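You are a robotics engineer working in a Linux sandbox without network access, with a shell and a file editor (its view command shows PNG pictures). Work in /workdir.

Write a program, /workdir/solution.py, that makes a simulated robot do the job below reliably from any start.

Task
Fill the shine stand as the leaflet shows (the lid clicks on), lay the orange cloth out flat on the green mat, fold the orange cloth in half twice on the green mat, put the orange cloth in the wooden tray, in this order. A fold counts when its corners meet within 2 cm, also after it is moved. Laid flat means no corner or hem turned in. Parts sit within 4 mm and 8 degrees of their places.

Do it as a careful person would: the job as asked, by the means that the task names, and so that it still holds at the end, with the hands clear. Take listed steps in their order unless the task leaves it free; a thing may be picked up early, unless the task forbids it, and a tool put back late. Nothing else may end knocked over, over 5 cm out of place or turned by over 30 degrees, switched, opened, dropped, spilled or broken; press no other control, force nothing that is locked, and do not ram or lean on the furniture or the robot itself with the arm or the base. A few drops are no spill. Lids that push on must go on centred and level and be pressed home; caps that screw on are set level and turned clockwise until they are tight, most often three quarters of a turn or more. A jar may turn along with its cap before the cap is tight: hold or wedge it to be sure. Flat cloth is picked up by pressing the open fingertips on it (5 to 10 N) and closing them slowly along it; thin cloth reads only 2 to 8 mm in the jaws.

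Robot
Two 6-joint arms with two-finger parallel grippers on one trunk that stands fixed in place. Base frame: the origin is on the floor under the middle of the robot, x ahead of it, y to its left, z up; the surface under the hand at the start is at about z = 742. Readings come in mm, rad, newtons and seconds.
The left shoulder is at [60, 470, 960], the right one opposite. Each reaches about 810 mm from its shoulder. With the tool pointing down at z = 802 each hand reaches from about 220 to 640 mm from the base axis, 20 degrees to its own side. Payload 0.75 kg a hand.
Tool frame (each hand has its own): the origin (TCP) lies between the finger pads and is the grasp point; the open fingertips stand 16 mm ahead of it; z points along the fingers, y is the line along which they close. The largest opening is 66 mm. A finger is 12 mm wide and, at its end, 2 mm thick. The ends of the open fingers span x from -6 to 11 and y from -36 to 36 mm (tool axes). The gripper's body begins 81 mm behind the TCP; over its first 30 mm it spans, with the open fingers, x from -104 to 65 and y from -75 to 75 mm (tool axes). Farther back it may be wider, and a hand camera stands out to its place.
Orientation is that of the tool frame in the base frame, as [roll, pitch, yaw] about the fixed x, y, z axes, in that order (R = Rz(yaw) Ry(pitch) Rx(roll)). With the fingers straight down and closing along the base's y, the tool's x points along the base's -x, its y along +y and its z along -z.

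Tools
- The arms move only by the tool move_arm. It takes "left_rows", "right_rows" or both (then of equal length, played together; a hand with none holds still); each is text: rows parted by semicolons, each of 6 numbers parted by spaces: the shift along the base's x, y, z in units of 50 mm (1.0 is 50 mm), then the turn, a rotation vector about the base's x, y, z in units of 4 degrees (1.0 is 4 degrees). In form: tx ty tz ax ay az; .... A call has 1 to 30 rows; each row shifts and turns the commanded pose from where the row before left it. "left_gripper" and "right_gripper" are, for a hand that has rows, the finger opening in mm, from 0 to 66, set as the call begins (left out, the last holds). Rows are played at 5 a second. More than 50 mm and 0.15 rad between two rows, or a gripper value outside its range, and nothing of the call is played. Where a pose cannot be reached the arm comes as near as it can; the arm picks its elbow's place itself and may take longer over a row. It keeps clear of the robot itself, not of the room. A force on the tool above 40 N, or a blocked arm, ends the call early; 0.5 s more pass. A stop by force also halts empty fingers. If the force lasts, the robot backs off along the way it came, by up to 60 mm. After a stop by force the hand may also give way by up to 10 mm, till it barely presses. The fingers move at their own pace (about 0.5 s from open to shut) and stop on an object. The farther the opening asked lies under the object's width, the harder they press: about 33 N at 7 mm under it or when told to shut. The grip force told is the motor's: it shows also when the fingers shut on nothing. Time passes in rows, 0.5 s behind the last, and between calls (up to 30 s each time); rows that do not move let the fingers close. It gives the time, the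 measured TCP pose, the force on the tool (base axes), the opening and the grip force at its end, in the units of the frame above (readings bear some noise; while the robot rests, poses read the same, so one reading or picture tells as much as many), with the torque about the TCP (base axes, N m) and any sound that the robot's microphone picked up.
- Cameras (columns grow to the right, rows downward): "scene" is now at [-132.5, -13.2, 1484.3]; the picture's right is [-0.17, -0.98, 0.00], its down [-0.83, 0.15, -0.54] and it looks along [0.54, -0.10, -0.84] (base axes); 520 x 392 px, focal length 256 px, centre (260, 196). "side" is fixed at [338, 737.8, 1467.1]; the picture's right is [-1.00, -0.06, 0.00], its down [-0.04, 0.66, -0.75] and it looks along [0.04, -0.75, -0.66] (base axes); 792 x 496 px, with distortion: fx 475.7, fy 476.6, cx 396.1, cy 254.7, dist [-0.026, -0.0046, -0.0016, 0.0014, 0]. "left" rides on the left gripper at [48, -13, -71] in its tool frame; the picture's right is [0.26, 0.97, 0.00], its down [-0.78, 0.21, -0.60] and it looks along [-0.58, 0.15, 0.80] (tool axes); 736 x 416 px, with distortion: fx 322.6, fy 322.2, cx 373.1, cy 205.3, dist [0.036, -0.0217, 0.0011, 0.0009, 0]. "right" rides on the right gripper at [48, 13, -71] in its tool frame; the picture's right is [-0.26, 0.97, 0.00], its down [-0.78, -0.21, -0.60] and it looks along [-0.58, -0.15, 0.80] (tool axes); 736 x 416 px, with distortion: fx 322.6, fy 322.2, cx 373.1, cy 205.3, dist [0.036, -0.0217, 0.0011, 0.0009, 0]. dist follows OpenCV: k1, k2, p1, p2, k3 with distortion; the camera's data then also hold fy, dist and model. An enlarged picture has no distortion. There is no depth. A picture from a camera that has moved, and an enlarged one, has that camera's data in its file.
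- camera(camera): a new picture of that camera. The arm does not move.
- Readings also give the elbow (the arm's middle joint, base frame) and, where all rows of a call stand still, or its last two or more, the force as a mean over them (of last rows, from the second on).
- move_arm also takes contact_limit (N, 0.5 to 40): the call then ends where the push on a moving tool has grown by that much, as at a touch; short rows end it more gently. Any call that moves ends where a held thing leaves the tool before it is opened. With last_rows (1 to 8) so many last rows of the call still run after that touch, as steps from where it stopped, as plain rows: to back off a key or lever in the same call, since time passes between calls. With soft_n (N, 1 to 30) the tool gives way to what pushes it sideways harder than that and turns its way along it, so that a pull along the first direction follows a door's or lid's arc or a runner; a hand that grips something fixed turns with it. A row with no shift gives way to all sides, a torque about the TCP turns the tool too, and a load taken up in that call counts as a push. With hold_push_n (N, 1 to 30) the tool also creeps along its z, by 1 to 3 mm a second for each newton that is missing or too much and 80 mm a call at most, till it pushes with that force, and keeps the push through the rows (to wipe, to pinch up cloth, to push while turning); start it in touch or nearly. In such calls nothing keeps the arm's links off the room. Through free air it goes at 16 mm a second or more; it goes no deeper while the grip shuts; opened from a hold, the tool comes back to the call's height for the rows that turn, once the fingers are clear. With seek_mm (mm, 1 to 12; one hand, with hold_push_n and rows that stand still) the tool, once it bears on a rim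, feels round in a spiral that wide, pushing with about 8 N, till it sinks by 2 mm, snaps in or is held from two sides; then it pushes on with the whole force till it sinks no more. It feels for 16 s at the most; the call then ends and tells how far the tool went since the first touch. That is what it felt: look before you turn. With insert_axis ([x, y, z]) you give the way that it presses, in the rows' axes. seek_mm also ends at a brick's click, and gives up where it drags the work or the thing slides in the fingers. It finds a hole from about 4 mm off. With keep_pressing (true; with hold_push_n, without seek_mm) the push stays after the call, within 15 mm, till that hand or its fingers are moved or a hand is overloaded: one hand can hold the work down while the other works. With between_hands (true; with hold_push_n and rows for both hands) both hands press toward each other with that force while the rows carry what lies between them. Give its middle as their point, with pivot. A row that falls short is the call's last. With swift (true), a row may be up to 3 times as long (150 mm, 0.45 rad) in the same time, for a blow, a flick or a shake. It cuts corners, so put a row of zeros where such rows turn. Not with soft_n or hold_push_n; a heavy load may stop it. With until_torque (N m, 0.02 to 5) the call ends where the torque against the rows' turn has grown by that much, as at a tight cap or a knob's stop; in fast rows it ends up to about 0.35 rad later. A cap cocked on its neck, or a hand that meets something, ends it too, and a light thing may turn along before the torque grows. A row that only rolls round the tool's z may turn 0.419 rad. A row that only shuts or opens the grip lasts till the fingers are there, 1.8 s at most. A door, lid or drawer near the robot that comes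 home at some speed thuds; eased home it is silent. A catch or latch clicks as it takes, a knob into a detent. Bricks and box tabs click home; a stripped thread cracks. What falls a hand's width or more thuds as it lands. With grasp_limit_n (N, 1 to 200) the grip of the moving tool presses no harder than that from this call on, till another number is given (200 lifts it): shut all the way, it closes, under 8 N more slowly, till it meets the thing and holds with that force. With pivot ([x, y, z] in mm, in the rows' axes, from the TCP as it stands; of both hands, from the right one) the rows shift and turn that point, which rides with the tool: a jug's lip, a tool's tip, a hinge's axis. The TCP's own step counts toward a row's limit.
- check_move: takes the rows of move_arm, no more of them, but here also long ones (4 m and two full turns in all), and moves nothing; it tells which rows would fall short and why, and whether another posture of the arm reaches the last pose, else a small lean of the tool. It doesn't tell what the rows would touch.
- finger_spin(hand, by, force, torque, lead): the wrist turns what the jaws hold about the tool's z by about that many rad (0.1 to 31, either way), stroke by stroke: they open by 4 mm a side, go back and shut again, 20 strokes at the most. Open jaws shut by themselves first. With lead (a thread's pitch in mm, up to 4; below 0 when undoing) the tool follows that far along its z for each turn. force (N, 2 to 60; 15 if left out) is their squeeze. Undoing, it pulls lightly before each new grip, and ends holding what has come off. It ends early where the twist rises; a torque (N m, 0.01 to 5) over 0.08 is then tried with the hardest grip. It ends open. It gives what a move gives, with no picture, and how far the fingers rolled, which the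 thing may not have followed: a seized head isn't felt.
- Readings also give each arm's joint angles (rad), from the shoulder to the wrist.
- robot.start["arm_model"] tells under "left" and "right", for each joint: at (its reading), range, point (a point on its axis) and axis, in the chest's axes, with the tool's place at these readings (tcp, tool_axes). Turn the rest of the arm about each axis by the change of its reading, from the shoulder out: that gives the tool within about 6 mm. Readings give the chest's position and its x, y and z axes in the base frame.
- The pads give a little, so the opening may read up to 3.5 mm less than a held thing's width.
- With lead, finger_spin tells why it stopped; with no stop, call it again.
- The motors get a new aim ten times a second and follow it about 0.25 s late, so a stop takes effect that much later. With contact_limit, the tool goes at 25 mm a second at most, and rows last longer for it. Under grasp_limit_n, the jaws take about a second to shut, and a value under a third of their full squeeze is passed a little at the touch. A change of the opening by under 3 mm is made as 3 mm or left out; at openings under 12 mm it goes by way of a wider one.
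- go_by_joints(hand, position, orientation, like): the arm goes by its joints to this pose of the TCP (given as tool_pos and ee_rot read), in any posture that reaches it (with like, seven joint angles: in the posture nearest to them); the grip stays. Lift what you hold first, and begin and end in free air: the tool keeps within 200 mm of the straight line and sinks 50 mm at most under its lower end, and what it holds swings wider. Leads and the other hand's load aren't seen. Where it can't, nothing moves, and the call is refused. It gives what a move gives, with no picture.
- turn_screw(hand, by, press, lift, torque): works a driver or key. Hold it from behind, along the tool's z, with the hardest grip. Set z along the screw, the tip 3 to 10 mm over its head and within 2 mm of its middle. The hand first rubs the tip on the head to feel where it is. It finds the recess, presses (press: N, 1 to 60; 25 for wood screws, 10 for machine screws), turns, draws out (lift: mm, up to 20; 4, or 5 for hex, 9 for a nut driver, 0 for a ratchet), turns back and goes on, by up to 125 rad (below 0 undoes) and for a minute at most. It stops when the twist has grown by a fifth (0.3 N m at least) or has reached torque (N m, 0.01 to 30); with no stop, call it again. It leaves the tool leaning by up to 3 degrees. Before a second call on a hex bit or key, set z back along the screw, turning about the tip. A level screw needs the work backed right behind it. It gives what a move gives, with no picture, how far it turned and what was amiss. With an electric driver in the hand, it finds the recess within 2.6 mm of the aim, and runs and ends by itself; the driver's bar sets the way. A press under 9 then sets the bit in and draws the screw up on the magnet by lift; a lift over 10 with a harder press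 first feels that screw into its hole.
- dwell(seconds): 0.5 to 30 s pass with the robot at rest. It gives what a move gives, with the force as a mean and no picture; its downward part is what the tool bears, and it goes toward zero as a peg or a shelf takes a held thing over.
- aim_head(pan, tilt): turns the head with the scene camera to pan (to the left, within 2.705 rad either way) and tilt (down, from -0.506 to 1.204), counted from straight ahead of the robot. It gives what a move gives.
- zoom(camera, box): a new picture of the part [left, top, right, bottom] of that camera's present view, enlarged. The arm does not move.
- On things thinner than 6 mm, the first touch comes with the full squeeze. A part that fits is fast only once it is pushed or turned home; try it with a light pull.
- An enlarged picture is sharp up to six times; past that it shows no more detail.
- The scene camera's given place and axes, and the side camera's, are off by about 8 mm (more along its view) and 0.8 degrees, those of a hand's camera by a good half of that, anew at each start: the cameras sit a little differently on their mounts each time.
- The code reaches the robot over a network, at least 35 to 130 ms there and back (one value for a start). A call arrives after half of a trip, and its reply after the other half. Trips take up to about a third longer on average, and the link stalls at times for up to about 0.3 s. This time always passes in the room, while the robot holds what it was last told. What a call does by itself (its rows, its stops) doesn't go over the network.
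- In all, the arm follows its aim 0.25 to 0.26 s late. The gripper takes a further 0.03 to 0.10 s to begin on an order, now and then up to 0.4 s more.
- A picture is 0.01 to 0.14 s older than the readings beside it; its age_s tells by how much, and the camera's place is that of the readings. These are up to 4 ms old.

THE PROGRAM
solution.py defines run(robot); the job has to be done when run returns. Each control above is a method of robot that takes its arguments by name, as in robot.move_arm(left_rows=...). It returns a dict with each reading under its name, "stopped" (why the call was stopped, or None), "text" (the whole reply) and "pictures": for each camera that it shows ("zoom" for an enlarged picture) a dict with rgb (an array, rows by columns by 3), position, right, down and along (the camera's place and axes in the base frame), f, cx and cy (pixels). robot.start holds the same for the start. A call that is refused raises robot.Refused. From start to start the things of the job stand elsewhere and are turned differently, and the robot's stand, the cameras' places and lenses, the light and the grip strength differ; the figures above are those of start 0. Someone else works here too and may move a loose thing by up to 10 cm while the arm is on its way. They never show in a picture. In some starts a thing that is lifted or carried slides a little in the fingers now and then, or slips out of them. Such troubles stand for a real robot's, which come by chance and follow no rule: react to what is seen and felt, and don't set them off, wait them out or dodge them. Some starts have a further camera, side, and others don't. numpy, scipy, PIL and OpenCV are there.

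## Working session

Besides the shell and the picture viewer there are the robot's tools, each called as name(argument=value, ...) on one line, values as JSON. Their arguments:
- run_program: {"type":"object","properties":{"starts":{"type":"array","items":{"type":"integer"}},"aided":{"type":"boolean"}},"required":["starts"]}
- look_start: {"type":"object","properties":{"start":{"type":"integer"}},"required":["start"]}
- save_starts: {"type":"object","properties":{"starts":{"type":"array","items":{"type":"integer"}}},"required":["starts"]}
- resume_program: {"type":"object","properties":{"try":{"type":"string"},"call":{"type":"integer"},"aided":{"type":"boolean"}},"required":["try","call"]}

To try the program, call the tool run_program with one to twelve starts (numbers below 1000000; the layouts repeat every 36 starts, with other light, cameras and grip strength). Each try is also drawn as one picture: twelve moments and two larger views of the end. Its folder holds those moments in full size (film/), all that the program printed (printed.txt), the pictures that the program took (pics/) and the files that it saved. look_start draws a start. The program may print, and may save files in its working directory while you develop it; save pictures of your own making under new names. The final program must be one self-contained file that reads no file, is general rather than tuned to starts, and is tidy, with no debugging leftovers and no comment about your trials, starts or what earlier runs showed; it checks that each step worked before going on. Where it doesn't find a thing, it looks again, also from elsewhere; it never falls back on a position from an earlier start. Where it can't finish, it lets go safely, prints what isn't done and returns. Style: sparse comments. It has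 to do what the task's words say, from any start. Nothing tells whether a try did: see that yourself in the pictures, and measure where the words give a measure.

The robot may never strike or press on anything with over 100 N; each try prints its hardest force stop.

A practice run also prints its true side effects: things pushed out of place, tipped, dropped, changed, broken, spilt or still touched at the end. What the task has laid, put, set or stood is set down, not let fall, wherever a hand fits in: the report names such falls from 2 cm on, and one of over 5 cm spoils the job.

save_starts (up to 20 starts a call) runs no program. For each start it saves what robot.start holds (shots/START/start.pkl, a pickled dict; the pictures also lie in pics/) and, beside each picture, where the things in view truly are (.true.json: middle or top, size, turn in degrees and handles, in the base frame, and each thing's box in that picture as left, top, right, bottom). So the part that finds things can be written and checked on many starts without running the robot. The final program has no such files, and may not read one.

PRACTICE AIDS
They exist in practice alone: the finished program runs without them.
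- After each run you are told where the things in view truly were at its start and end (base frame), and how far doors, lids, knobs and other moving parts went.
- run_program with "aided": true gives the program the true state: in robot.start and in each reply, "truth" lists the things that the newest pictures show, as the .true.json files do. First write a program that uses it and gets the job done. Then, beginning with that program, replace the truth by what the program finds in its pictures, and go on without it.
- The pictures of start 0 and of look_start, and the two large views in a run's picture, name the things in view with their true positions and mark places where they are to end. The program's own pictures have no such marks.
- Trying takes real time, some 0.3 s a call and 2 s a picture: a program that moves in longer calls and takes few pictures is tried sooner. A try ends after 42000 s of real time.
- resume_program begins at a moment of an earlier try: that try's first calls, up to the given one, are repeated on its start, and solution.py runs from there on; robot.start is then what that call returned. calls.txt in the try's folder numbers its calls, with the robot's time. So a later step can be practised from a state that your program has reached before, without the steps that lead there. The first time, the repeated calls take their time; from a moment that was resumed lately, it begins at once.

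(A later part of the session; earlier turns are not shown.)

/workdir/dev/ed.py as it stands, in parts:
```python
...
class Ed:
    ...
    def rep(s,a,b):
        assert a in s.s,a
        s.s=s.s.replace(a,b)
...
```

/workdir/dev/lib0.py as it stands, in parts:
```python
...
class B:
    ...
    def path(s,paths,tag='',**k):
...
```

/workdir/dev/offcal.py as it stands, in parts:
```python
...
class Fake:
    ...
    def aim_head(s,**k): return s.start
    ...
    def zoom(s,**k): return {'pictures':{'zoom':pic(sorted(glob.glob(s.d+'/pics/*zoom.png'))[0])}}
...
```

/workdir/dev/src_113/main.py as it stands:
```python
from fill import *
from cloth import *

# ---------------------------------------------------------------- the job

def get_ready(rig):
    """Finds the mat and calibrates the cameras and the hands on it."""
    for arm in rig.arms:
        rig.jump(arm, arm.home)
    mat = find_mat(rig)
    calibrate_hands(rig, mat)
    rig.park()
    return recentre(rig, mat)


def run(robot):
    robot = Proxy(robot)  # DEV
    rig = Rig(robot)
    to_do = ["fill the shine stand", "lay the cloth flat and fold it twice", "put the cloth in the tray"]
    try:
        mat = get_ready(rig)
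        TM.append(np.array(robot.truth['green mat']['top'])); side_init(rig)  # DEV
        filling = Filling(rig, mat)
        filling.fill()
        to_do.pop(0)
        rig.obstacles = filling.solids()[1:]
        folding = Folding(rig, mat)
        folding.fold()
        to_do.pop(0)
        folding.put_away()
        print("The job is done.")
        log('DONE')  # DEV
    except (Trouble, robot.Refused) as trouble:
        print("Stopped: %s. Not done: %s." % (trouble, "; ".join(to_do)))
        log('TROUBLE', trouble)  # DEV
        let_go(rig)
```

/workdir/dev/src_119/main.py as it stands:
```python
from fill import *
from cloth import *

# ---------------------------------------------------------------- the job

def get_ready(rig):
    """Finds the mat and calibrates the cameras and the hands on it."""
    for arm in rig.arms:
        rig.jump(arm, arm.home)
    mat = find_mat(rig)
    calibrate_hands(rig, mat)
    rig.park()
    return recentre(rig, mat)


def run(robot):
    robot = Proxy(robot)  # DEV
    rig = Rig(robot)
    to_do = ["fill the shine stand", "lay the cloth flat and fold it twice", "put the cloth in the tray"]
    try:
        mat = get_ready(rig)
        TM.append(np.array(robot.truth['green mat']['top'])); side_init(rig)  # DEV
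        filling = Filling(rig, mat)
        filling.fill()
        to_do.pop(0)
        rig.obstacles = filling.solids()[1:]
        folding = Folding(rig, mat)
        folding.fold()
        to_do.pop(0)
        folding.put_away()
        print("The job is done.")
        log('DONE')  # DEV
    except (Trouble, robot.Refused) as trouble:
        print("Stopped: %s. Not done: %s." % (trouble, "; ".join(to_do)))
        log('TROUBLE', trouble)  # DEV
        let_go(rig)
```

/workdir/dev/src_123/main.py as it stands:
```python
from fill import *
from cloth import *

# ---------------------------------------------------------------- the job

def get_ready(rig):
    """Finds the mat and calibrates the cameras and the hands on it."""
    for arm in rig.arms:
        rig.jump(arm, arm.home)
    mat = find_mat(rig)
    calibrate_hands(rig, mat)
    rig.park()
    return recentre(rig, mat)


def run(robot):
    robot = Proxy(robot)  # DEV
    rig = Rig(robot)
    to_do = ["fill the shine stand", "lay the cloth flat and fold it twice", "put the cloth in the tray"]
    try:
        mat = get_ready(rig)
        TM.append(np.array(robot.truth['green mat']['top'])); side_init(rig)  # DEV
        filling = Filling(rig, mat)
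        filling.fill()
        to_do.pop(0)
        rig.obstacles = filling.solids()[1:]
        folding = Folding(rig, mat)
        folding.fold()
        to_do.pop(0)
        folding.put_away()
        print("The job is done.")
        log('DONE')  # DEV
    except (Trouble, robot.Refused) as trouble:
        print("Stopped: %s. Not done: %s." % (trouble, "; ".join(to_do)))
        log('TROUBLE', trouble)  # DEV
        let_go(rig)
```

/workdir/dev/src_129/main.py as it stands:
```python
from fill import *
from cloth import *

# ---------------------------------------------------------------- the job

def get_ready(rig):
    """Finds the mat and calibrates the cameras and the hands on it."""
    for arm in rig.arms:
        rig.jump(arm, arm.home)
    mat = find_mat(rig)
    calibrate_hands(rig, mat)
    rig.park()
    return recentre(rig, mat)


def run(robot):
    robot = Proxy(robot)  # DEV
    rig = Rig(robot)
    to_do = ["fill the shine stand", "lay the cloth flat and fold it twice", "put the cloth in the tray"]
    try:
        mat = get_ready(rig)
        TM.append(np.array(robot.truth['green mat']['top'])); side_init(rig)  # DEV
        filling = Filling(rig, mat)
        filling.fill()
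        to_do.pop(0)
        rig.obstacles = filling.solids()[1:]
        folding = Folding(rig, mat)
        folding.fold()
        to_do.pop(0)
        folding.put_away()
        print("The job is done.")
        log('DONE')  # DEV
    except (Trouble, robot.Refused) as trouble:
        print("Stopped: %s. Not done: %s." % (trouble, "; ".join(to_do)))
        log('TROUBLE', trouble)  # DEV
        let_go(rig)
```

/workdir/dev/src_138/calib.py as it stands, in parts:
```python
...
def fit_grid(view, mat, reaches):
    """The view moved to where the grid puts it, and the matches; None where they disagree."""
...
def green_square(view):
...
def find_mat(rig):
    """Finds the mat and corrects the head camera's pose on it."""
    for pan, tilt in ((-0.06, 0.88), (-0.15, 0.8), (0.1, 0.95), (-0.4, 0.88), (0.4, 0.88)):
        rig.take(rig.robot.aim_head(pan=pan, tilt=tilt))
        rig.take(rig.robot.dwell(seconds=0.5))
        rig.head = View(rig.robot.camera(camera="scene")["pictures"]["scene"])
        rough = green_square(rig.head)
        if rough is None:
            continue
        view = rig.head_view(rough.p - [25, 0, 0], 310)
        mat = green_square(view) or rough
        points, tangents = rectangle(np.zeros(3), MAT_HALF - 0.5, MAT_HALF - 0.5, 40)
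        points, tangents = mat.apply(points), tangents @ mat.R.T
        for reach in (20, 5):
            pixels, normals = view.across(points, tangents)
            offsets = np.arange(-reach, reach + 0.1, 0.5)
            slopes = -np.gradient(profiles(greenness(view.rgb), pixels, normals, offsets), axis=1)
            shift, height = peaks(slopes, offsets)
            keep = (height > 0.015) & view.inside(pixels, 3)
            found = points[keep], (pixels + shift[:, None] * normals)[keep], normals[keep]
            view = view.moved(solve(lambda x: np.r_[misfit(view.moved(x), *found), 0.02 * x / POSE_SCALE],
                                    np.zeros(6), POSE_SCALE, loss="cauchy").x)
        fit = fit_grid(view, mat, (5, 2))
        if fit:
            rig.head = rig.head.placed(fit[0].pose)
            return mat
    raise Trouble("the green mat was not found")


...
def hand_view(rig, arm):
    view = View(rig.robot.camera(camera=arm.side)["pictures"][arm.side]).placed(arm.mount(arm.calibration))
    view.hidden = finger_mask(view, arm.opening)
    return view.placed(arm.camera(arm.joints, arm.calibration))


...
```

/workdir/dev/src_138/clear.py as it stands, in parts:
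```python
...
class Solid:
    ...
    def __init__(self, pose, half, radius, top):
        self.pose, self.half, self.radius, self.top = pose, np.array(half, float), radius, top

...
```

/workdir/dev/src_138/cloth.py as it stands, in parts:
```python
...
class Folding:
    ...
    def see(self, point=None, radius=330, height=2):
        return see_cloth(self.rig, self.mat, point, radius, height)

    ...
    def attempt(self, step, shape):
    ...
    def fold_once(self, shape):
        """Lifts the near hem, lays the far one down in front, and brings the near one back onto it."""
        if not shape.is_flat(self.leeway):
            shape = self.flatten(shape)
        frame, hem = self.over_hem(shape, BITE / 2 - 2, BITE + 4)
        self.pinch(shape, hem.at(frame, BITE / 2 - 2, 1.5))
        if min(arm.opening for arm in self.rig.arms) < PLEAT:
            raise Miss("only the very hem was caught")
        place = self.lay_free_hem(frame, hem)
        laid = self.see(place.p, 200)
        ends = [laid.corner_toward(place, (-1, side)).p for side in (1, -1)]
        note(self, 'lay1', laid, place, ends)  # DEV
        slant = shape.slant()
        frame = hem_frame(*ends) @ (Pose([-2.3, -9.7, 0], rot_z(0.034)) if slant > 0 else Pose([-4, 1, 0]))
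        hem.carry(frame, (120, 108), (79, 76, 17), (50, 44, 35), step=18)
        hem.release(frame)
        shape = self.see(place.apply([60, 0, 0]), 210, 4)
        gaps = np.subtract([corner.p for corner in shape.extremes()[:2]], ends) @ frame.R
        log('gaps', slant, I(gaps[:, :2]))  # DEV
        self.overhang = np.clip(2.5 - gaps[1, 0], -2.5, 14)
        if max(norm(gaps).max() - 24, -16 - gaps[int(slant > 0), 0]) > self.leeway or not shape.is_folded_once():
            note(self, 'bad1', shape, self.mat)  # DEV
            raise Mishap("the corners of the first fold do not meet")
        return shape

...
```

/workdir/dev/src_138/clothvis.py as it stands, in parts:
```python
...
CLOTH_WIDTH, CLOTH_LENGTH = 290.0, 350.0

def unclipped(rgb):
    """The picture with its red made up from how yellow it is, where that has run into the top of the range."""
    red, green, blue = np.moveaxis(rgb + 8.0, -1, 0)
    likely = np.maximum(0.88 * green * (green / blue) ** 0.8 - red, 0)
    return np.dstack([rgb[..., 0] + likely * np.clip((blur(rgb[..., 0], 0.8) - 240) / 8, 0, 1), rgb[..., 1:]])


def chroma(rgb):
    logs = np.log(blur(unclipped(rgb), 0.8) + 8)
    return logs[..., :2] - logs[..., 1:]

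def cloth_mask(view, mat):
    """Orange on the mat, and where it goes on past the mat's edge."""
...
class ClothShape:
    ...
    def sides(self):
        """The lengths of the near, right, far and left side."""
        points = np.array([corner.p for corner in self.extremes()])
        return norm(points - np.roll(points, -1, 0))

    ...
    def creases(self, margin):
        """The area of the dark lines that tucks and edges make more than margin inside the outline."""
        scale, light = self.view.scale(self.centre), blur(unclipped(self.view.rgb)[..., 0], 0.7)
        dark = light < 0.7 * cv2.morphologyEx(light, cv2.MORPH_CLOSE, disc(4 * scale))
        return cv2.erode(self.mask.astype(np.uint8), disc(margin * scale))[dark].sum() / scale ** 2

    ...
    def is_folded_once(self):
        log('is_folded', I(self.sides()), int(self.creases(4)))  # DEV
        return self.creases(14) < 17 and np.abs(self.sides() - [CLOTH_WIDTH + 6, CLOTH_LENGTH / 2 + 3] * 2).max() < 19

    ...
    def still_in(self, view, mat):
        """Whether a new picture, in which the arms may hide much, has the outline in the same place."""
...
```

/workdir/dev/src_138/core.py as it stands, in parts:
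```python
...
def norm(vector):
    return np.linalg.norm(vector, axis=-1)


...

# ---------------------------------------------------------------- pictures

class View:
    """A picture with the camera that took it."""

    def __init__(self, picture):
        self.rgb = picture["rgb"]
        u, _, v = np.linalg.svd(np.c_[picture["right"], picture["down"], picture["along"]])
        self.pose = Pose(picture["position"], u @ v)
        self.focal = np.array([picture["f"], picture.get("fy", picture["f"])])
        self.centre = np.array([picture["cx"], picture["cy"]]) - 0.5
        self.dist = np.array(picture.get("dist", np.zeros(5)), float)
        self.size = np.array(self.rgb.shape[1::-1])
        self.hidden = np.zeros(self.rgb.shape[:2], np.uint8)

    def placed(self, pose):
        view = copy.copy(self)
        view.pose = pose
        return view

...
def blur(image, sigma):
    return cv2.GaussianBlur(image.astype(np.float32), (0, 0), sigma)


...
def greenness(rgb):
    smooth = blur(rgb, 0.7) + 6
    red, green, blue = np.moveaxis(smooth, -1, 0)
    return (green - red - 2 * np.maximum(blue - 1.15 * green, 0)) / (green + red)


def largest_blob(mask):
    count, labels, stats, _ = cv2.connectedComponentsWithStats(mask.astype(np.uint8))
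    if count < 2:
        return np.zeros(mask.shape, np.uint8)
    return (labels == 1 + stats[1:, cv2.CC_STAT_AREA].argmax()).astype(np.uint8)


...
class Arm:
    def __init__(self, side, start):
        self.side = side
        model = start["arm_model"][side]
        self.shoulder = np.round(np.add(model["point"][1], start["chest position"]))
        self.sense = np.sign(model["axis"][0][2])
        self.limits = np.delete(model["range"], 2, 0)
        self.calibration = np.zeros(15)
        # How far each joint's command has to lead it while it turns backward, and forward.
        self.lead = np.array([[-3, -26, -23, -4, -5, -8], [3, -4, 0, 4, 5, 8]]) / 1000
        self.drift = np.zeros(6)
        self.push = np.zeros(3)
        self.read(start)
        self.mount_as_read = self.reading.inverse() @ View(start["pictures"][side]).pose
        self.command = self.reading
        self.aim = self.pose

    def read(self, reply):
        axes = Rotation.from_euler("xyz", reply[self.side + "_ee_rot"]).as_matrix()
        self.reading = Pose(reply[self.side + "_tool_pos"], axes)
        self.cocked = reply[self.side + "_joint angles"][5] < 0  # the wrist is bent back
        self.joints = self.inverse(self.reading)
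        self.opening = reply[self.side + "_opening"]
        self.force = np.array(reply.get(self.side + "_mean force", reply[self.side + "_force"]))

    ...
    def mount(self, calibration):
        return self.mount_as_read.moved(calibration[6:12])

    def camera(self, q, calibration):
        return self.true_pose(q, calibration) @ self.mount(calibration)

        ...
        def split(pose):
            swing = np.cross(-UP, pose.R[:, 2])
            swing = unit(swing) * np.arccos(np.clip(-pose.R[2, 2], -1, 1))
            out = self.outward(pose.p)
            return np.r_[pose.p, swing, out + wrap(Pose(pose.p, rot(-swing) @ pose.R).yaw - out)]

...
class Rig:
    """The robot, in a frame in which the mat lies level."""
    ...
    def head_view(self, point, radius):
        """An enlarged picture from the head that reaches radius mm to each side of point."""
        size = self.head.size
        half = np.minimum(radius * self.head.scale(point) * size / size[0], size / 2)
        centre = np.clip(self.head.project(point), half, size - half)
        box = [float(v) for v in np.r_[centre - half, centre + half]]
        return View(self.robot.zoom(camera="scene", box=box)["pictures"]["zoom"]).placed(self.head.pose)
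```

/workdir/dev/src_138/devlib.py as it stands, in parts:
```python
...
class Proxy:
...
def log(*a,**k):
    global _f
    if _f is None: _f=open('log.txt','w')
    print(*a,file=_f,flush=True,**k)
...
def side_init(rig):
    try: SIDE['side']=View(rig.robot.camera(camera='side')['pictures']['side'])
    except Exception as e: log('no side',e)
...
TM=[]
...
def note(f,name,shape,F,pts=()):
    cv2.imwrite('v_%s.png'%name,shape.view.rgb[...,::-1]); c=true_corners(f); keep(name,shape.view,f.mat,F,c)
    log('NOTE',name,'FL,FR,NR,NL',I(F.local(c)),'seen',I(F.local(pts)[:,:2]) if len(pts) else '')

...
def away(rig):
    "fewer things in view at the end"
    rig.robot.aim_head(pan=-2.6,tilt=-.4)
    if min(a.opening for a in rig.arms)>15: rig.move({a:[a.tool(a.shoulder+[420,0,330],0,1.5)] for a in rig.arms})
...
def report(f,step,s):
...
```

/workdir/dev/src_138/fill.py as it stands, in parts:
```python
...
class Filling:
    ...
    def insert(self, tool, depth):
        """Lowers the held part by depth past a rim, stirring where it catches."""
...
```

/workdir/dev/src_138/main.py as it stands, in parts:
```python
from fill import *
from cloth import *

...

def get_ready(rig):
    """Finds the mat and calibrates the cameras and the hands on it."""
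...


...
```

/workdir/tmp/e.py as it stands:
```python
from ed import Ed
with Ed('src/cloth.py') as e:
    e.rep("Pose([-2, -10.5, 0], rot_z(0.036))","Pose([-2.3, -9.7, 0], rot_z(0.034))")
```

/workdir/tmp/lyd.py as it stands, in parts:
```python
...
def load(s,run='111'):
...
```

resume_program(try="139_start981", call=199, aided=true)

```text
start 981: the program ran to its end; ended at 289 s after 8 calls; force stops 0; side effects: none; picture: runs/141_start981/film.png
truly, at the start (base frame, mm): small wax tin middle [344.0, 170.0, 754.0], turned -172.0 degrees; white lotion bottle middle [506.0, 380.0, 775.0], turned -176.0 degrees; red shine brush middle [409.0, 196.0, 755.0], turned -93.0 degrees; dauber middle [405.0, 330.0, 797.0], turned -90.0 degrees; blue tin lid middle [342.0, 270.0, 745.0], turned 82.0 degrees; orange cloth middle [488.0, -37.0, 753.0], its own corners [[560.0, 77.0, 744.0], [645.0, -59.0, 743.0], [465.0, -181.0, 743.0], [301.0, 25.0, 743.0]], 52% lying open; green mat top [495.0, -100.0, 742.0], turned -90.0 degrees; wooden tray top [465.0, -450.0, 745.0], turned -90.0 degrees; steel shank middle [355.0, 450.0, 762.0], turned 0.0 degrees; cork filler middle [460.0, 450.0, 762.0], turned 0.0 degrees; pale heel lift middle [355.0, 541.0, 763.0], turned -90.0 degrees; dark heel lift middle [460.0, 541.0, 763.0], turned -90.0 degrees
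truly, at the end (base frame, mm): small wax tin middle [495.0, 274.0, 762.0], turned -172.0 degrees; white lotion bottle middle [495.0, 181.0, 783.0], turned 169.0 degrees; red shine brush middle [555.0, 251.0, 763.0], turned -90.0 degrees; dauber middle [557.0, 159.0, 801.0], turned -105.0 degrees; blue tin lid middle [495.0, 274.0, 774.0], turned 66.0 degrees; orange cloth middle [381.0, -59.0, 744.0], its own corners [[290.0, 95.0, 743.0], [301.0, -197.0, 743.0], [311.0, -209.0, 745.0], [296.0, 85.0, 745.0]], 51% lying open; green mat top [495.0, -100.0, 742.0], turned -90.0 degrees; wooden tray top [465.0, -450.0, 745.0], turned -90.0 degrees; steel shank middle [355.0, 450.0, 762.0], turned 0.0 degrees; pale heel lift middle [355.0, 541.0, 763.0], turned -90.0 degrees; cork filler middle [460.0, 450.0, 762.0], turned 0.0 degrees; dark heel lift middle [355.0, 636.0, 763.0], turned -90.0 degrees; dark heel lift middle [460.0, 541.0, 763.0], turned -90.0 degrees; wooden tray middle [465.0, -450.0, 753.0], turned -90.0 degrees; pale heel lift middle [460.0, 636.0, 763.0], turned -90.0 degrees; steel toe plate middle [566.0, 538.0, 761.0], turned -90.0 degrees
[[290.2, 472.8, 1031.2], [281.2, -469.2, 1030.5], [3.098, -0.021, 3.089], [3.112, -0.021, -3.134], 43.7, 43.7]
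[[[290.0, 95.0, 743.0], [301.0, -197.0, 743.0], [311.0, -209.0, 745.0], [296.0, 85.0, 745.0]]]
[[[290.0, 95.0, 743.0], [301.0, -197.0, 743.0], [311.0, -209.0, 745.0], [296.0, 85.0, 745.0]]]
[[[290.0, 95.0, 743.0], [301.0, -197.0, 743.0], [311.0, -209.0, 745.0], [296.0, 85.0, 745.0]]]
```

```bash
cd /workdir && cp dev/solution_138.py solution.py
```

```text
(no output)
```

```bash
cd /workdir && grep -n "View(" src/*.py | cut -c1-170; grep -n "unclipped\|chroma(" src/*.py | cut -c1-150; PYTHONPATH=dev python3 - <<'E'
from ed import Ed
with Ed('src/core.py') as e:
    e.rep('''    def __init__(self, picture):
        self.rgb = picture["rgb"]
''','''    def __init__(self, picture, gains=(1, 1, 1)):
        self.gains = gains
        self.rgb = picture["rgb"] * np.float32(gains)
''')
    e.rep('''def largest_blob(mask):''','''def white_balance(rgb):
    """The gains that give the greenest part of a picture the mat's own tint."""
    green = blur(greenness(rgb), 2)
    colour = np.median(rgb[green > np.percentile(green, 99.5) - 0.05], 0) + 8
    return np.clip(MAT_TINT * colour[1] / colour, 0.65, 1.5)


def largest_blob(mask):''')
    e.rep('''        self.calibration = np.zeros(15)
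        # How far''','''        self.calibration, self.gains = np.zeros(15), None
        # How far''')
    e.rep('''        return View(self.robot.zoom(camera="scene", box=box)["pictures"]["zoom"]).placed(self.head.pose)''',
          '''        picture = self.robot.zoom(camera="scene", box=box)["pictures"]["zoom"]
        return View(picture, self.head.gains).placed(self.head.pose)''')
    e.rep('''# ---------------------------------------------------------------- pictures

''','''# ---------------------------------------------------------------- pictures

MAT_TINT = np.array([0.607, 1.0, 0.819])  # the mat's red, green and blue in a picture without a cast


''')
with Ed('src/calib.py') as e:
    e.rep('''        rig.head = View(rig.robot.camera(camera="scene")["pictures"]["scene"])
''','''        picture = rig.robot.camera(camera="scene")["pictures"]["scene"]
        rig.head = View(picture, white_balance(picture["rgb"]))
''')
    e.rep('''    view = View(rig.robot.camera(camera=arm.side)["pictures"][arm.side]).placed(arm.mount(arm.calibration))
''','''    """A picture from the hand; its first one has to show the mat."""
    picture = rig.robot.camera(camera=arm.side)["pictures"][arm.side]
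    if arm.gains is None:
        arm.gains = white_balance(picture["rgb"])
    view = View(picture, arm.gains).placed(arm.mount(arm.calibration))
''')
import re
s=open('src/clothvis.py').read()
s=s.replace('''def unclipped(rgb):
    """The picture with its red made up from how yellow it is, where that has run into the top of the range."""
    red, green, blue = np.moveaxis(rgb + 8.0, -1, 0)
    likely = np.maximum(0.88 * green * (green / blue) ** 0.8 - red, 0)
    return np.dstack([rgb[..., 0] + likely * np.clip((blur(rgb[..., 0], 0.8) - 240) / 8, 0, 1), rgb[..., 1:]])


def chroma(rgb):
    logs = np.log(blur(unclipped(rgb), 0.8) + 8)
''','''def unclipped(view):
    """The picture with its red made up from how yellow it is, where that has run into the top of the range."""
    red, green, blue = np.moveaxis(view.rgb + 8.0, -1, 0)
    likely = np.maximum(0.88 * green * (green / blue) ** 0.8 - red, 0)
    clipped = np.clip((blur(view.rgb[..., 0], 0.8) / view.gains[0] - 240) / 8, 0, 1)
    return np.dstack([view.rgb[..., 0] + likely * clipped, view.rgb[..., 1:]])


def chroma(view):
    logs = np.log(blur(unclipped(view), 0.8) + 8)
''')
s=re.sub(r'(chroma|unclipped)\(([\w.]*view)\.rgb\)',r'\1(\2)',s)
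s=s.replace('''np.abs(self.sides() - [CLOTH_WIDTH + 6, CLOTH_LENGTH / 2 + 3] * 2).max() < 19''','''np.abs(self.sides() - [CLOTH_WIDTH + 6, CLOTH_LENGTH / 2] * 2).max() < 23''')
open('src/clothvis.py','w').write(s)
with Ed('src/cloth.py') as e:
    e.rep('norm(gaps).max() - 24,','norm(gaps).max() - 28,')
E
grep -n "unclipped\|chroma(" src/*.py | cut -c1-150; echo "Arm.gains=None; View.gains=(1,1,1)" >> src/devlib.py; grep -n "\.rgb" src/fill.py src/cloth.py src/clear.py | cut -c1-160; grep -n "copy\." src/*.py | cut -c1-140
```

```text
src/calib.py:64:        rig.head = View(rig.robot.camera(camera="scene")["pictures"]["scene"])
src/calib.py:134:    view = View(rig.robot.camera(camera=arm.side)["pictures"][arm.side]).placed(arm.mount(arm.calibration))
src/core.py:276:        self.mount_as_read = self.reading.inverse() @ View(start["pictures"][side]).pose
src/core.py:531:        return View(self.robot.zoom(camera="scene", box=box)["pictures"]["zoom"]).placed(self.head.pose)
src/devlib.py:40:    try: SIDE['side']=View(rig.robot.camera(camera='side')['pictures']['side'])
src/clothvis.py:10:def unclipped(rgb):
src/clothvis.py:17:def chroma(rgb):
src/clothvis.py:18:    logs = np.log(blur(unclipped(rgb), 0.8) + 8)
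src/clothvis.py:26:    tint = chroma(view.rgb)
src/clothvis.py:27:    red, light = tint[..., 0], blur(unclipped(view.rgb)[..., 0], 0.8)
src/clothvis.py:118:        scale, light = self.view.scale(self.centre), blur(unclipped(self.view.rgb)[..., 0], 0.7)
src/clothvis.py:149:        red = sample(chroma(view.rgb), view.project(points))[..., 0] * [[1], [-1]]
src/clothvis.py:200:    like = (chroma(view.rgb) > 0.72 * np.median(chroma(earlier.view.rgb)[earlier.mask], 0)).all(2)
src/clothvis.py:10:def unclipped(view):
src/clothvis.py:18:def chroma(view):
src/clothvis.py:19:    logs = np.log(blur(unclipped(view), 0.8) + 8)
src/clothvis.py:27:    tint = chroma(view)
src/clothvis.py:28:    red, light = tint[..., 0], blur(unclipped(view)[..., 0], 0.8)
src/clothvis.py:119:        scale, light = self.view.scale(self.centre), blur(unclipped(self.view)[..., 0], 0.7)
src/clothvis.py:150:        red = sample(chroma(view), view.project(points))[..., 0] * [[1], [-1]]
src/clothvis.py:201:    like = (chroma(view) > 0.72 * np.median(chroma(earlier.view)[earlier.mask], 0)).all(2)
src/cloth.py:333:        arm = arm or self.right; view = hand_view(self.rig, arm); cv2.imwrite('v_%s.png' % name, view.rgb[..., ::-1]); keep(name, view, frame, 
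src/clear.py:50:    view = copy.deepcopy(view)
src/core.py:155:        view = copy.copy(self)
```

```bash
cd /workdir && cat > dev/t_cast4.py <<'E'
import sys,glob,os,json; sys.path.insert(0,'/workdir/src')
import clothvis,devlib
from clothvis import *
clothvis.log=lambda *a,**k:None
np.set_printoptions(precision=2,suppress=True,linewidth=200)
def pic(p,cast=(1,1,1)):
    j=json.load(open(p[:-4]+'.json')); j['rgb']=np.clip(cv2.imread(p)[...,::-1]*np.array(cast),0,255).astype(np.uint8); return j
def tint(v):
    g=blur(greenness(v.rgb),2); return np.median(chroma(v)[g>np.percentile(g,90)-0.04],0)
seen={}
for d in sorted(glob.glob('runs/1[0-4]*_start*')):
    if os.path.exists(d+'/pics/006_scene.png') and os.path.exists(d+'/pics/010_right.png'): seen[d.split('start')[1]]=d
T=[]
for s,d in seen.items():
    row=[]
    for first,later in (('006_scene','007_zoom'),('009_left','020_left'),('010_right','021_right')):
        later=sorted(glob.glob(d+'/pics/*_'+later[4:]+'.png'))[0 if 'zoom' in later else 4]
        g=white_balance(pic(d+'/pics/'+first+'.png')['rgb']); row+=list(tint(View(pic(later),g)))
    T.append(row)
T=np.array(T); print(len(T),'\nmin',T.min(0),'\nmax',T.max(0))
for d,pairs in (('runs/139_start972',[('245','250'),('254','261'),('265','270')]),('runs/139_start981',[('199','202'),('209','214'),('233','238')])):
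  for cast in ((1,1,1),(0.75,1,1.15),(1.25,1,0.8),(1,.85,1),(1,1.15,1)) if '981' in d else [(1,1,1)]:
    d_=d+'/pics/'; g=white_balance(pic(d_+'006_scene.png',cast)['rgb'])
    v=View(pic(d_+'007_zoom.png',cast),g); mat=green_square(v); head=fit_grid(v,mat,(8,5,2))[0].pose; out=[]
    for a,b in pairs:
        if not os.path.exists(d_+a+'_zoom.png'): continue
        v,w=(View(pic(d_+n+'_zoom.png',cast),g).placed(head) for n in (a,b)); s=ClothShape(v,cloth_mask(v,mat))
        ok=s.still_in(w,mat); sides=I(s.sides()); cr=int(s.creases(4)); s.edge=s.edge+[8,6,0]; out.append((sides,cr,bool(ok),bool(s.still_in(w,mat))))
    print(d,cast,g,out)
E
python3 dev/t_cast4.py
```

```text
193 
min [-0.53  0.18 -0.52  0.11 -0.52  0.19] 
max [-0.48  0.22 -0.    0.22 -0.48  0.22]
runs/139_start972 (1, 1, 1) [1.31 1.   0.92] [('[301,350,286,353]', 0, True, False), ('[301,350,286,353]', 0, True, False)]
runs/139_start981 (1, 1, 1) [1.03 1.   0.99] [('[299,350,289,351]', 0, True, False), ('[300,350,288,354]', 0, True, False), ('[309,158,301,177]', 0, True, False)]
runs/139_start981 (0.75, 1, 1.15) [1.35 1.   0.87] [('[299,350,289,351]', 0, True, False), ('[300,350,288,354]', 0, True, False), ('[309,158,301,177]', 0, True, False)]
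runs/139_start981 (1.25, 1, 0.8) [0.84 1.   1.22] [('[298,350,289,351]', 0, True, False), ('[300,350,289,354]', 0, True, False), ('[309,159,301,177]', 0, True, False)]
runs/139_start981 (1, 0.85, 1) [0.88 1.   0.84] [('[299,350,289,351]', 0, True, False), ('[300,350,288,354]', 0, True, False), ('[309,158,301,177]', 0, True, False)]
runs/139_start981 (1, 1.15, 1) [1.17 1.   1.12] [('[299,350,289,351]', 0, True, False), ('[300,350,288,354]', 0, True, False), ('[309,158,301,177]', 0, True, False)]
```

```bash
cd /workdir && sed -i 's/np.percentile(g,90)-0.04/np.percentile(g,99)-0.04/' dev/t_cast4.py && python3 dev/t_cast4.py | head -3; cat dev/full.py; cat > dev/stub_redo.py <<'E'
import sys; sys.path.insert(0,'/workdir/src')
from main import *
def run(robot):
    robot=Proxy(robot); rig=Rig(robot)
    try:
        mat=get_ready(rig); TM.append(np.array(robot.truth['green mat']['top'])); side_init(rig)
        f=Folding(rig,mat); s=f.see()
        for step in (f.spread,f.flatten,f.fold_once):
            s=f.attempt(step,s); report(f,step.__name__,s)
        for k in range(2):
            f.round=1; s=f.see(); log('REDO',k)
            for step in (f.spread,f.flatten,f.fold_once):
                s=f.attempt(step,s); report(f,step.__name__,s)
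        log('DONE')
    except Trouble as e: log('TROUBLE',e); note(f,'end',f.see(),mat)
    away(rig); rig.robot.aim_head(pan=-2.6,tilt=-.4)
E
```

```text
193 
min [-0.53  0.18 -0.52  0.13 -0.52  0.19] 
max [-0.48  0.22 -0.42  0.22 -0.48  0.22]
import sys; sys.path.insert(0,'/workdir/src')
import main
from devlib import *
V={}
def run(robot):
    made=[]; R=main.Rig
    def rig_(r): made.append(R(r)); return made[-1]
    main.Rig=rig_
    main.P.update(V.get(main.start_no(),{})); main.run(robot)
    rig=made[0]; rig.robot.camera(camera='scene'); t=rig.robot.truth
    goals={'small wax tin':(0.5,375,20),'white lotion bottle':(0.5,280,41),'red shine brush':(60.5,350,21),'dauber':(61,259,59),'blue tin lid':(0.5,375,32)}
    c=np.array(t['orange cloth']['own_corners'])
    log('END parts %.1f'%max(norm(np.array(t[n]['centre'])-TM[0]-g) for n,g in goals.items()),'corners %.1f'%norm(c[:,None]-c[None]).max(),I(c.mean(0)-TM[0]),'calls',len(rig.robot.calls))
    away(rig)
```

```bash
cd /workdir && python3 - <<'E'
import sys,glob,os; sys.path.insert(0,'/workdir/src')
from core import *
D=[]
for d in sorted(glob.glob('runs/1[0-4]*_start*')):
    p=sorted(glob.glob(d+'/pics/*_left.png'))
    if os.path.exists(d+'/pics/009_left.png') and len(p)>4:
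        ims=[cv2.imread(q)[...,::-1] for q in p[1:4]]; g=[white_balance(i) for i in ims]
        D.append([np.abs(np.log(g[0]/g[1])).max(),np.abs(np.log(g[0]/g[2])).max(),(greenness(ims[0]*g[0])>.17).mean()])
D=np.array(D); print(len(D),D.min(0),D.max(0))
E
cp dev/stub_redo.py solution.py
```

```text
218 [0.0003703  0.         0.13396217] [0.02550352 0.03270965 0.24644975]
```

run_program(starts=[972,981,973,977,980,968,979,990], aided=true)

```text
start 972: the program ran to its end; ended at 223 s after 137 calls; force stops 0; side effects: sh cloth is still touched; picture: runs/142_start972/film.png
truly, at the start (base frame, mm): small wax tin middle [300.0, 303.0, 754.0], turned -103.0 degrees; white lotion bottle middle [324.0, 372.0, 775.0], turned -62.0 degrees; red shine brush middle [318.0, 179.0, 755.0], turned 57.0 degrees; dauber middle [405.0, 330.0, 797.0], turned -90.0 degrees; blue tin lid middle [480.0, 353.0, 745.0], turned -23.0 degrees; orange cloth middle [514.0, -100.0, 753.0], its own corners [[633.0, -42.0, 745.0], [636.0, -200.0, 743.0], [414.0, -211.0, 743.0], [396.0, 55.0, 743.0]], 52% lying open; green mat top [495.0, -100.0, 742.0], turned -90.0 degrees; wooden tray top [465.0, -450.0, 745.0], turned -90.0 degrees; steel shank middle [355.0, 450.0, 762.0], turned 0.0 degrees; cork filler middle [460.0, 450.0, 762.0], turned 0.0 degrees; pale heel lift middle [355.0, 541.0, 763.0], turned -90.0 degrees
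truly, at the end (base frame, mm): small wax tin middle [300.0, 303.0, 754.0], turned -103.0 degrees; white lotion bottle middle [324.0, 372.0, 775.0], turned -62.0 degrees; red shine brush middle [318.0, 179.0, 755.0], turned 57.0 degrees; blue tin lid middle [480.0, 353.0, 745.0], turned -23.0 degrees; orange cloth middle [338.0, -55.0, 757.0], its own corners [[227.0, 74.0, 735.0], [357.0, -174.0, 743.0], [346.0, -192.0, 743.0], [279.0, 81.0, 778.0]], 41% lying open; green mat top [495.0, -100.0, 742.0], turned -90.0 degrees; wooden tray top [465.0, -450.0, 745.0], turned -90.0 degrees; wooden tray middle [465.0, -450.0, 753.0], turned -90.0 degrees; steel shank middle [355.0, 450.0, 762.0], turned 0.0 degrees; cork filler middle [460.0, 450.0, 762.0], turned 0.0 degrees
[ WARN:0@106.959] global loadsave.cpp:1063 imwrite_ Unsupported depth image for selected encoder is fallbacked to CV_8U.
Trying again: both layers came up
Trying again: the pinch missed
Trying again: both layers came up

start 981: the program ran to its end; ended at 279 s after 170 calls; force stops 0; side effects: none; picture: runs/142_start981/film.png
truly, at the start (base frame, mm): small wax tin middle [344.0, 170.0, 754.0], turned -172.0 degrees; white lotion bottle middle [506.0, 380.0, 775.0], turned -176.0 degrees; red shine brush middle [409.0, 196.0, 755.0], turned -93.0 degrees; dauber middle [405.0, 330.0, 797.0], turned -90.0 degrees; blue tin lid middle [342.0, 270.0, 745.0], turned 82.0 degrees; orange cloth middle [488.0, -37.0, 753.0], its own corners [[560.0, 77.0, 744.0], [645.0, -59.0, 743.0], [465.0, -181.0, 743.0], [301.0, 25.0, 743.0]], 52% lying open; green mat top [495.0, -100.0, 742.0], turned -90.0 degrees; wooden tray top [465.0, -450.0, 745.0], turned -90.0 degrees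; steel shank middle [355.0, 450.0, 762.0], turned 0.0 degrees; cork filler middle [460.0, 450.0, 762.0], turned 0.0 degrees; pale heel lift middle [355.0, 541.0, 763.0], turned -90.0 degrees; dark heel lift middle [460.0, 541.0, 763.0], turned -90.0 degrees
truly, at the end (base frame, mm): small wax tin middle [344.0, 170.0, 754.0], turned -172.0 degrees; white lotion bottle middle [506.0, 380.0, 775.0], turned -176.0 degrees; red shine brush middle [409.0, 196.0, 755.0], turned -93.0 degrees; dauber middle [405.0, 330.0, 797.0], turned -90.0 degrees; blue tin lid middle [342.0, 270.0, 745.0], turned 82.0 degrees; orange cloth middle [394.0, -131.0, 752.0], its own corners [[385.0, -143.0, 743.0], [310.0, -236.0, 743.0], [303.0, -258.0, 743.0], [309.0, 38.0, 743.0]], 48% lying open; green mat top [495.0, -100.0, 742.0], turned -90.0 degrees; wooden tray top [465.0, -450.0, 745.0], turned -90.0 degrees
[ WARN:0@115.605] global loadsave.cpp:1063 imwrite_ Unsupported depth image for selected encoder is fallbacked to CV_8U.
Trying again: both layers came up

start 973: the program ran to its end; ended at 308 s after 175 calls; force stops 0; side effects: none; picture: runs/142_start973/film.png
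truly, at the start (base frame, mm): small wax tin middle [241.0, 160.0, 754.0], turned 138.0 degrees; white lotion bottle middle [260.0, 334.0, 775.0], turned 57.0 degrees; red shine brush middle [347.0, 161.0, 756.0], turned 128.0 degrees; dauber middle [355.0, 330.0, 797.0], turned -90.0 degrees; blue tin lid middle [252.0, 263.0, 745.0], turned 96.0 degrees; orange cloth middle [457.0, -59.0, 753.0], its own corners [[545.0, 43.0, 744.0], [607.0, -102.0, 743.0], [417.0, -199.0, 743.0], [280.0, 29.0, 743.0]], 52% lying open; green mat top [445.0, -100.0, 742.0], turned -90.0 degrees; wooden tray top [415.0, -450.0, 745.0], turned -90.0 degrees; steel shank middle [305.0, 450.0, 762.0], turned 0.0 degrees; cork filler middle [410.0, 450.0, 762.0], turned 0.0 degrees; pale heel lift middle [305.0, 541.0, 763.0], turned -90.0 degrees; dark heel lift middle [410.0, 541.0, 763.0], turned -90.0 degrees; steel toe plate middle [516.0, 538.0, 761.0], turned -90.0 degrees
truly, at the end (base frame, mm): small wax tin middle [241.0, 160.0, 754.0], turned 138.0 degrees; red shine brush middle [347.0, 161.0, 756.0], turned 128.0 degrees; dauber middle [355.0, 330.0, 797.0], turned -90.0 degrees; blue tin lid middle [252.0, 263.0, 745.0], turned 96.0 degrees; orange cloth middle [386.0, -47.0, 745.0], its own corners [[306.0, 111.0, 743.0], [305.0, -187.0, 743.0], [299.0, -191.0, 743.0], [301.0, 98.0, 744.0]], 51% lying open; green mat top [445.0, -100.0, 742.0], turned -90.0 degrees; wooden tray top [415.0, -450.0, 745.0], turned -90.0 degrees
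[ WARN:0@112.725] global loadsave.cpp:1063 imwrite_ Unsupported depth image for selected encoder is fallbacked to CV_8U.

start 977: the program ran to its end; ended at 220 s after 136 calls; force stops 0; side effects: sh cloth is still touched; picture: runs/142_start977/film.png
truly, at the start (base frame, mm): small wax tin middle [346.0, 110.0, 754.0], turned 154.0 degrees; white lotion bottle middle [350.0, 238.0, 775.0], turned -147.0 degrees; red shine brush middle [446.0, 107.0, 756.0], turned 115.0 degrees; dauber middle [455.0, 280.0, 797.0], turned -90.0 degrees; blue tin lid middle [590.0, 302.0, 745.0], turned -35.0 degrees; orange cloth middle [527.0, -128.0, 753.0], its own corners [[588.0, -10.0, 744.0], [685.0, -136.0, 743.0], [512.0, -275.0, 743.0], [336.0, -83.0, 743.0]], 51% lying open; green mat top [545.0, -150.0, 742.0], turned -90.0 degrees; wooden tray top [515.0, -500.0, 745.0], turned -90.0 degrees; steel shank middle [405.0, 400.0, 762.0], turned 0.0 degrees; wooden tray middle [515.0, -500.0, 753.0], turned -90.0 degrees; cork filler middle [510.0, 400.0, 762.0], turned 0.0 degrees
truly, at the end (base frame, mm): small wax tin middle [372.0, 167.0, 754.0], turned 151.0 degrees; white lotion bottle middle [350.0, 238.0, 775.0], turned -147.0 degrees; red shine brush middle [446.0, 107.0, 756.0], turned 115.0 degrees; dauber middle [455.0, 280.0, 797.0], turned -90.0 degrees; blue tin lid middle [590.0, 302.0, 745.0], turned -35.0 degrees; orange cloth middle [368.0, -108.0, 756.0], its own corners [[271.0, 29.0, 728.0], [336.0, -247.0, 785.0], [323.0, -242.0, 784.0], [318.0, 47.0, 791.0]], 44% lying open; green mat top [545.0, -150.0, 742.0], turned -90.0 degrees; wooden tray top [515.0, -500.0, 745.0], turned -90.0 degrees; wooden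 tray middle [515.0, -500.0, 753.0], turned -90.0 degrees; steel shank middle [405.0, 400.0, 762.0], turned 0.0 degrees; cork filler middle [510.0, 400.0, 762.0], turned 0.0 degrees
[ WARN:0@113.773] global loadsave.cpp:1063 imwrite_ Unsupported depth image for selected encoder is fallbacked to CV_8U.
Trying again: both layers came up
Trying again: both layers came up
Trying again: both layers came up

start 980: the program ran to its end; ended at 229 s after 139 calls; force stops 0; side effects: sh cloth is still touched; picture: runs/142_start980/film.png
truly, at the start (base frame, mm): small wax tin middle [295.0, 96.0, 754.0], turned 152.0 degrees; white lotion bottle middle [288.0, 283.0, 775.0], turned -95.0 degrees; red shine brush middle [386.0, 135.0, 755.0], turned 112.0 degrees; dauber middle [405.0, 230.0, 797.0], turned -90.0 degrees; blue tin lid middle [295.0, 211.0, 745.0], turned -87.0 degrees; orange cloth middle [543.0, -166.0, 753.0], its own corners [[643.0, -80.0, 744.0], [688.0, -232.0, 743.0], [471.0, -297.0, 743.0], [381.0, -54.0, 743.0]], 52% lying open; green mat top [495.0, -200.0, 742.0], turned -90.0 degrees; wooden tray top [465.0, -550.0, 745.0], turned -90.0 degrees; steel shank middle [355.0, 350.0, 762.0], turned 0.0 degrees; cork filler middle [460.0, 350.0, 762.0], turned 0.0 degrees
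truly, at the end (base frame, mm): small wax tin middle [295.0, 96.0, 754.0], turned 152.0 degrees; white lotion bottle middle [288.0, 283.0, 775.0], turned -95.0 degrees; red shine brush middle [386.0, 135.0, 755.0], turned 112.0 degrees; dauber middle [405.0, 230.0, 797.0], turned -90.0 degrees; blue tin lid middle [295.0, 211.0, 745.0], turned -87.0 degrees; orange cloth middle [334.0, -142.0, 763.0], its own corners [[296.0, 5.0, 789.0], [316.0, -276.0, 779.0], [320.0, -274.0, 757.0], [289.0, 2.0, 786.0]], 34% lying open; green mat top [495.0, -200.0, 742.0], turned -90.0 degrees; wooden tray top [465.0, -550.0, 745.0], turned -90.0 degrees; wooden tray middle [465.0, -550.0, 753.0], turned -90.0 degrees; steel shank middle [355.0, 350.0, 762.0], turned 0.0 degrees; cork filler middle [460.0, 350.0, 762.0], turned 0.0 degrees
[ WARN:0@113.215] global loadsave.cpp:1063 imwrite_ Unsupported depth image for selected encoder is fallbacked to CV_8U.
Trying again: both layers came up
Trying again: both layers came up
Trying again: both layers came up

start 968: the program ran to its end; ended at 165 s after 101 calls; force stops 0; side effects: none; picture: runs/142_start968/film.png
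truly, at the start (base frame, mm): small wax tin middle [475.0, 125.0, 754.0], turned 47.0 degrees; white lotion bottle middle [363.0, 171.0, 775.0], turned 76.0 degrees; red shine brush middle [460.0, 213.0, 755.0], turned 163.0 degrees; dauber middle [505.0, 280.0, 797.0], turned -90.0 degrees; blue tin lid middle [611.0, 325.0, 745.0], turned -119.0 degrees; orange cloth middle [557.0, -133.0, 753.0], its own corners [[646.0, -34.0, 744.0], [709.0, -179.0, 743.0], [503.0, -273.0, 743.0], [382.0, -41.0, 743.0]], 52% lying open; green mat top [595.0, -150.0, 742.0], turned -90.0 degrees; wooden tray top [565.0, -500.0, 745.0], turned -90.0 degrees; steel shank middle [455.0, 400.0, 762.0], turned 0.0 degrees; cork filler middle [560.0, 400.0, 762.0], turned 0.0 degrees; pale heel lift middle [455.0, 491.0, 763.0], turned -90.0 degrees; dark heel lift middle [560.0, 491.0, 763.0], turned -90.0 degrees
truly, at the end (base frame, mm): small wax tin middle [475.0, 125.0, 754.0], turned 47.0 degrees; white lotion bottle middle [363.0, 171.0, 775.0], turned 76.0 degrees; red shine brush middle [460.0, 213.0, 755.0], turned 163.0 degrees; dauber middle [505.0, 280.0, 797.0], turned -90.0 degrees; blue tin lid middle [611.0, 325.0, 745.0], turned -119.0 degrees; orange cloth middle [550.0, -127.0, 745.0], its own corners [[698.0, 58.0, 744.0], [745.0, -230.0, 743.0], [443.0, -295.0, 743.0], [386.0, -11.0, 743.0]], 89% lying open; green mat top [595.0, -150.0, 742.0], turned -90.0 degrees; wooden tray top [565.0, -500.0, 745.0], turned -90.0 degrees
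[ WARN:0@108.793] global loadsave.cpp:1063 imwrite_ Unsupported depth image for selected encoder is fallbacked to CV_8U.

start 979: the program ran to its end; ended at 330 s after 194 calls; force stops 0; side effects: none; picture: runs/142_start979/film.png
truly, at the start (base frame, mm): small wax tin middle [250.0, 124.0, 754.0], turned -81.0 degrees; white lotion bottle middle [274.0, 306.0, 775.0], turned 52.0 degrees; red shine brush middle [348.0, 124.0, 755.0], turned 99.0 degrees; dauber middle [355.0, 280.0, 797.0], turned -90.0 degrees; blue tin lid middle [246.0, 223.0, 745.0], turned 100.0 degrees; orange cloth middle [448.0, -110.0, 753.0], its own corners [[516.0, 4.0, 744.0], [603.0, -128.0, 743.0], [424.0, -259.0, 743.0], [261.0, -54.0, 743.0]], 51% lying open; green mat top [445.0, -150.0, 742.0], turned -90.0 degrees; wooden tray top [415.0, -500.0, 745.0], turned -90.0 degrees; steel shank middle [305.0, 400.0, 762.0], turned 0.0 degrees; cork filler middle [410.0, 400.0, 762.0], turned 0.0 degrees; pale heel lift middle [305.0, 491.0, 763.0], turned -90.0 degrees; dark heel lift middle [410.0, 491.0, 763.0], turned -90.0 degrees
truly, at the end (base frame, mm): small wax tin middle [250.0, 124.0, 754.0], turned -81.0 degrees; white lotion bottle middle [274.0, 306.0, 775.0], turned 52.0 degrees; red shine brush middle [348.0, 124.0, 755.0], turned 99.0 degrees; dauber middle [355.0, 280.0, 797.0], turned -90.0 degrees; blue tin lid middle [246.0, 223.0, 745.0], turned 100.0 degrees; orange cloth middle [394.0, -102.0, 745.0], its own corners [[303.0, 49.0, 744.0], [315.0, -247.0, 743.0], [324.0, -251.0, 744.0], [315.0, 22.0, 768.0]], 51% lying open; green mat top [445.0, -150.0, 742.0], turned -90.0 degrees; wooden tray top [415.0, -500.0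, 745.0], turned -90.0 degrees
[ WARN:0@119.134] global loadsave.cpp:1063 imwrite_ Unsupported depth image for selected encoder is fallbacked to CV_8U.

start 990: the program ran to its end; ended at 223 s after 137 calls; force stops 0; side effects: sh cloth is still touched; picture: runs/142_start990/film.png
truly, at the start (base frame, mm): small wax tin middle [309.0, 128.0, 755.0], turned -52.0 degrees; white lotion bottle middle [379.0, 377.0, 775.0], turned -4.0 degrees; red shine brush middle [442.0, 221.0, 755.0], turned -62.0 degrees; dauber middle [455.0, 330.0, 797.0], turned -90.0 degrees; blue tin lid middle [343.0, 265.0, 745.0], turned 143.0 degrees; orange cloth middle [569.0, -108.0, 753.0], its own corners [[666.0, -17.0, 744.0], [716.0, -166.0, 743.0], [504.0, -244.0, 743.0], [402.0, -3.0, 743.0]], 52% lying open; green mat top [545.0, -100.0, 742.0], turned -90.0 degrees; wooden tray top [515.0, -450.0, 745.0], turned -90.0 degrees; steel shank middle [405.0, 450.0, 762.0], turned 0.0 degrees; cork filler middle [510.0, 450.0, 762.0], turned 0.0 degrees; pale heel lift middle [405.0, 541.0, 763.0], turned -90.0 degrees
truly, at the end (base frame, mm): small wax tin middle [309.0, 128.0, 755.0], turned -52.0 degrees; white lotion bottle middle [379.0, 377.0, 775.0], turned -4.0 degrees; red shine brush middle [442.0, 221.0, 755.0], turned -62.0 degrees; dauber middle [455.0, 330.0, 797.0], turned -90.0 degrees; blue tin lid middle [343.0, 265.0, 745.0], turned 143.0 degrees; orange cloth middle [367.0, -46.0, 757.0], its own corners [[277.0, 97.0, 738.0], [339.0, -173.0, 788.0], [328.0, -194.0, 772.0], [324.0, 94.0, 745.0]], 43% lying open; green mat top [545.0, -100.0, 742.0], turned -90.0 degrees; wooden tray top [515.0, -450.0, 745.0], turned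 -90.0 degrees; wooden tray middle [515.0, -450.0, 753.0], turned -90.0 degrees; steel shank middle [405.0, 450.0, 762.0], turned 0.0 degrees; cork filler middle [510.0, 450.0, 762.0], turned 0.0 degrees
[ WARN:0@107.608] global loadsave.cpp:1063 imwrite_ Unsupported depth image for selected encoder is fallbacked to CV_8U.
Trying again: both layers came up
Trying again: both layers came up
Trying again: both layers came up
```

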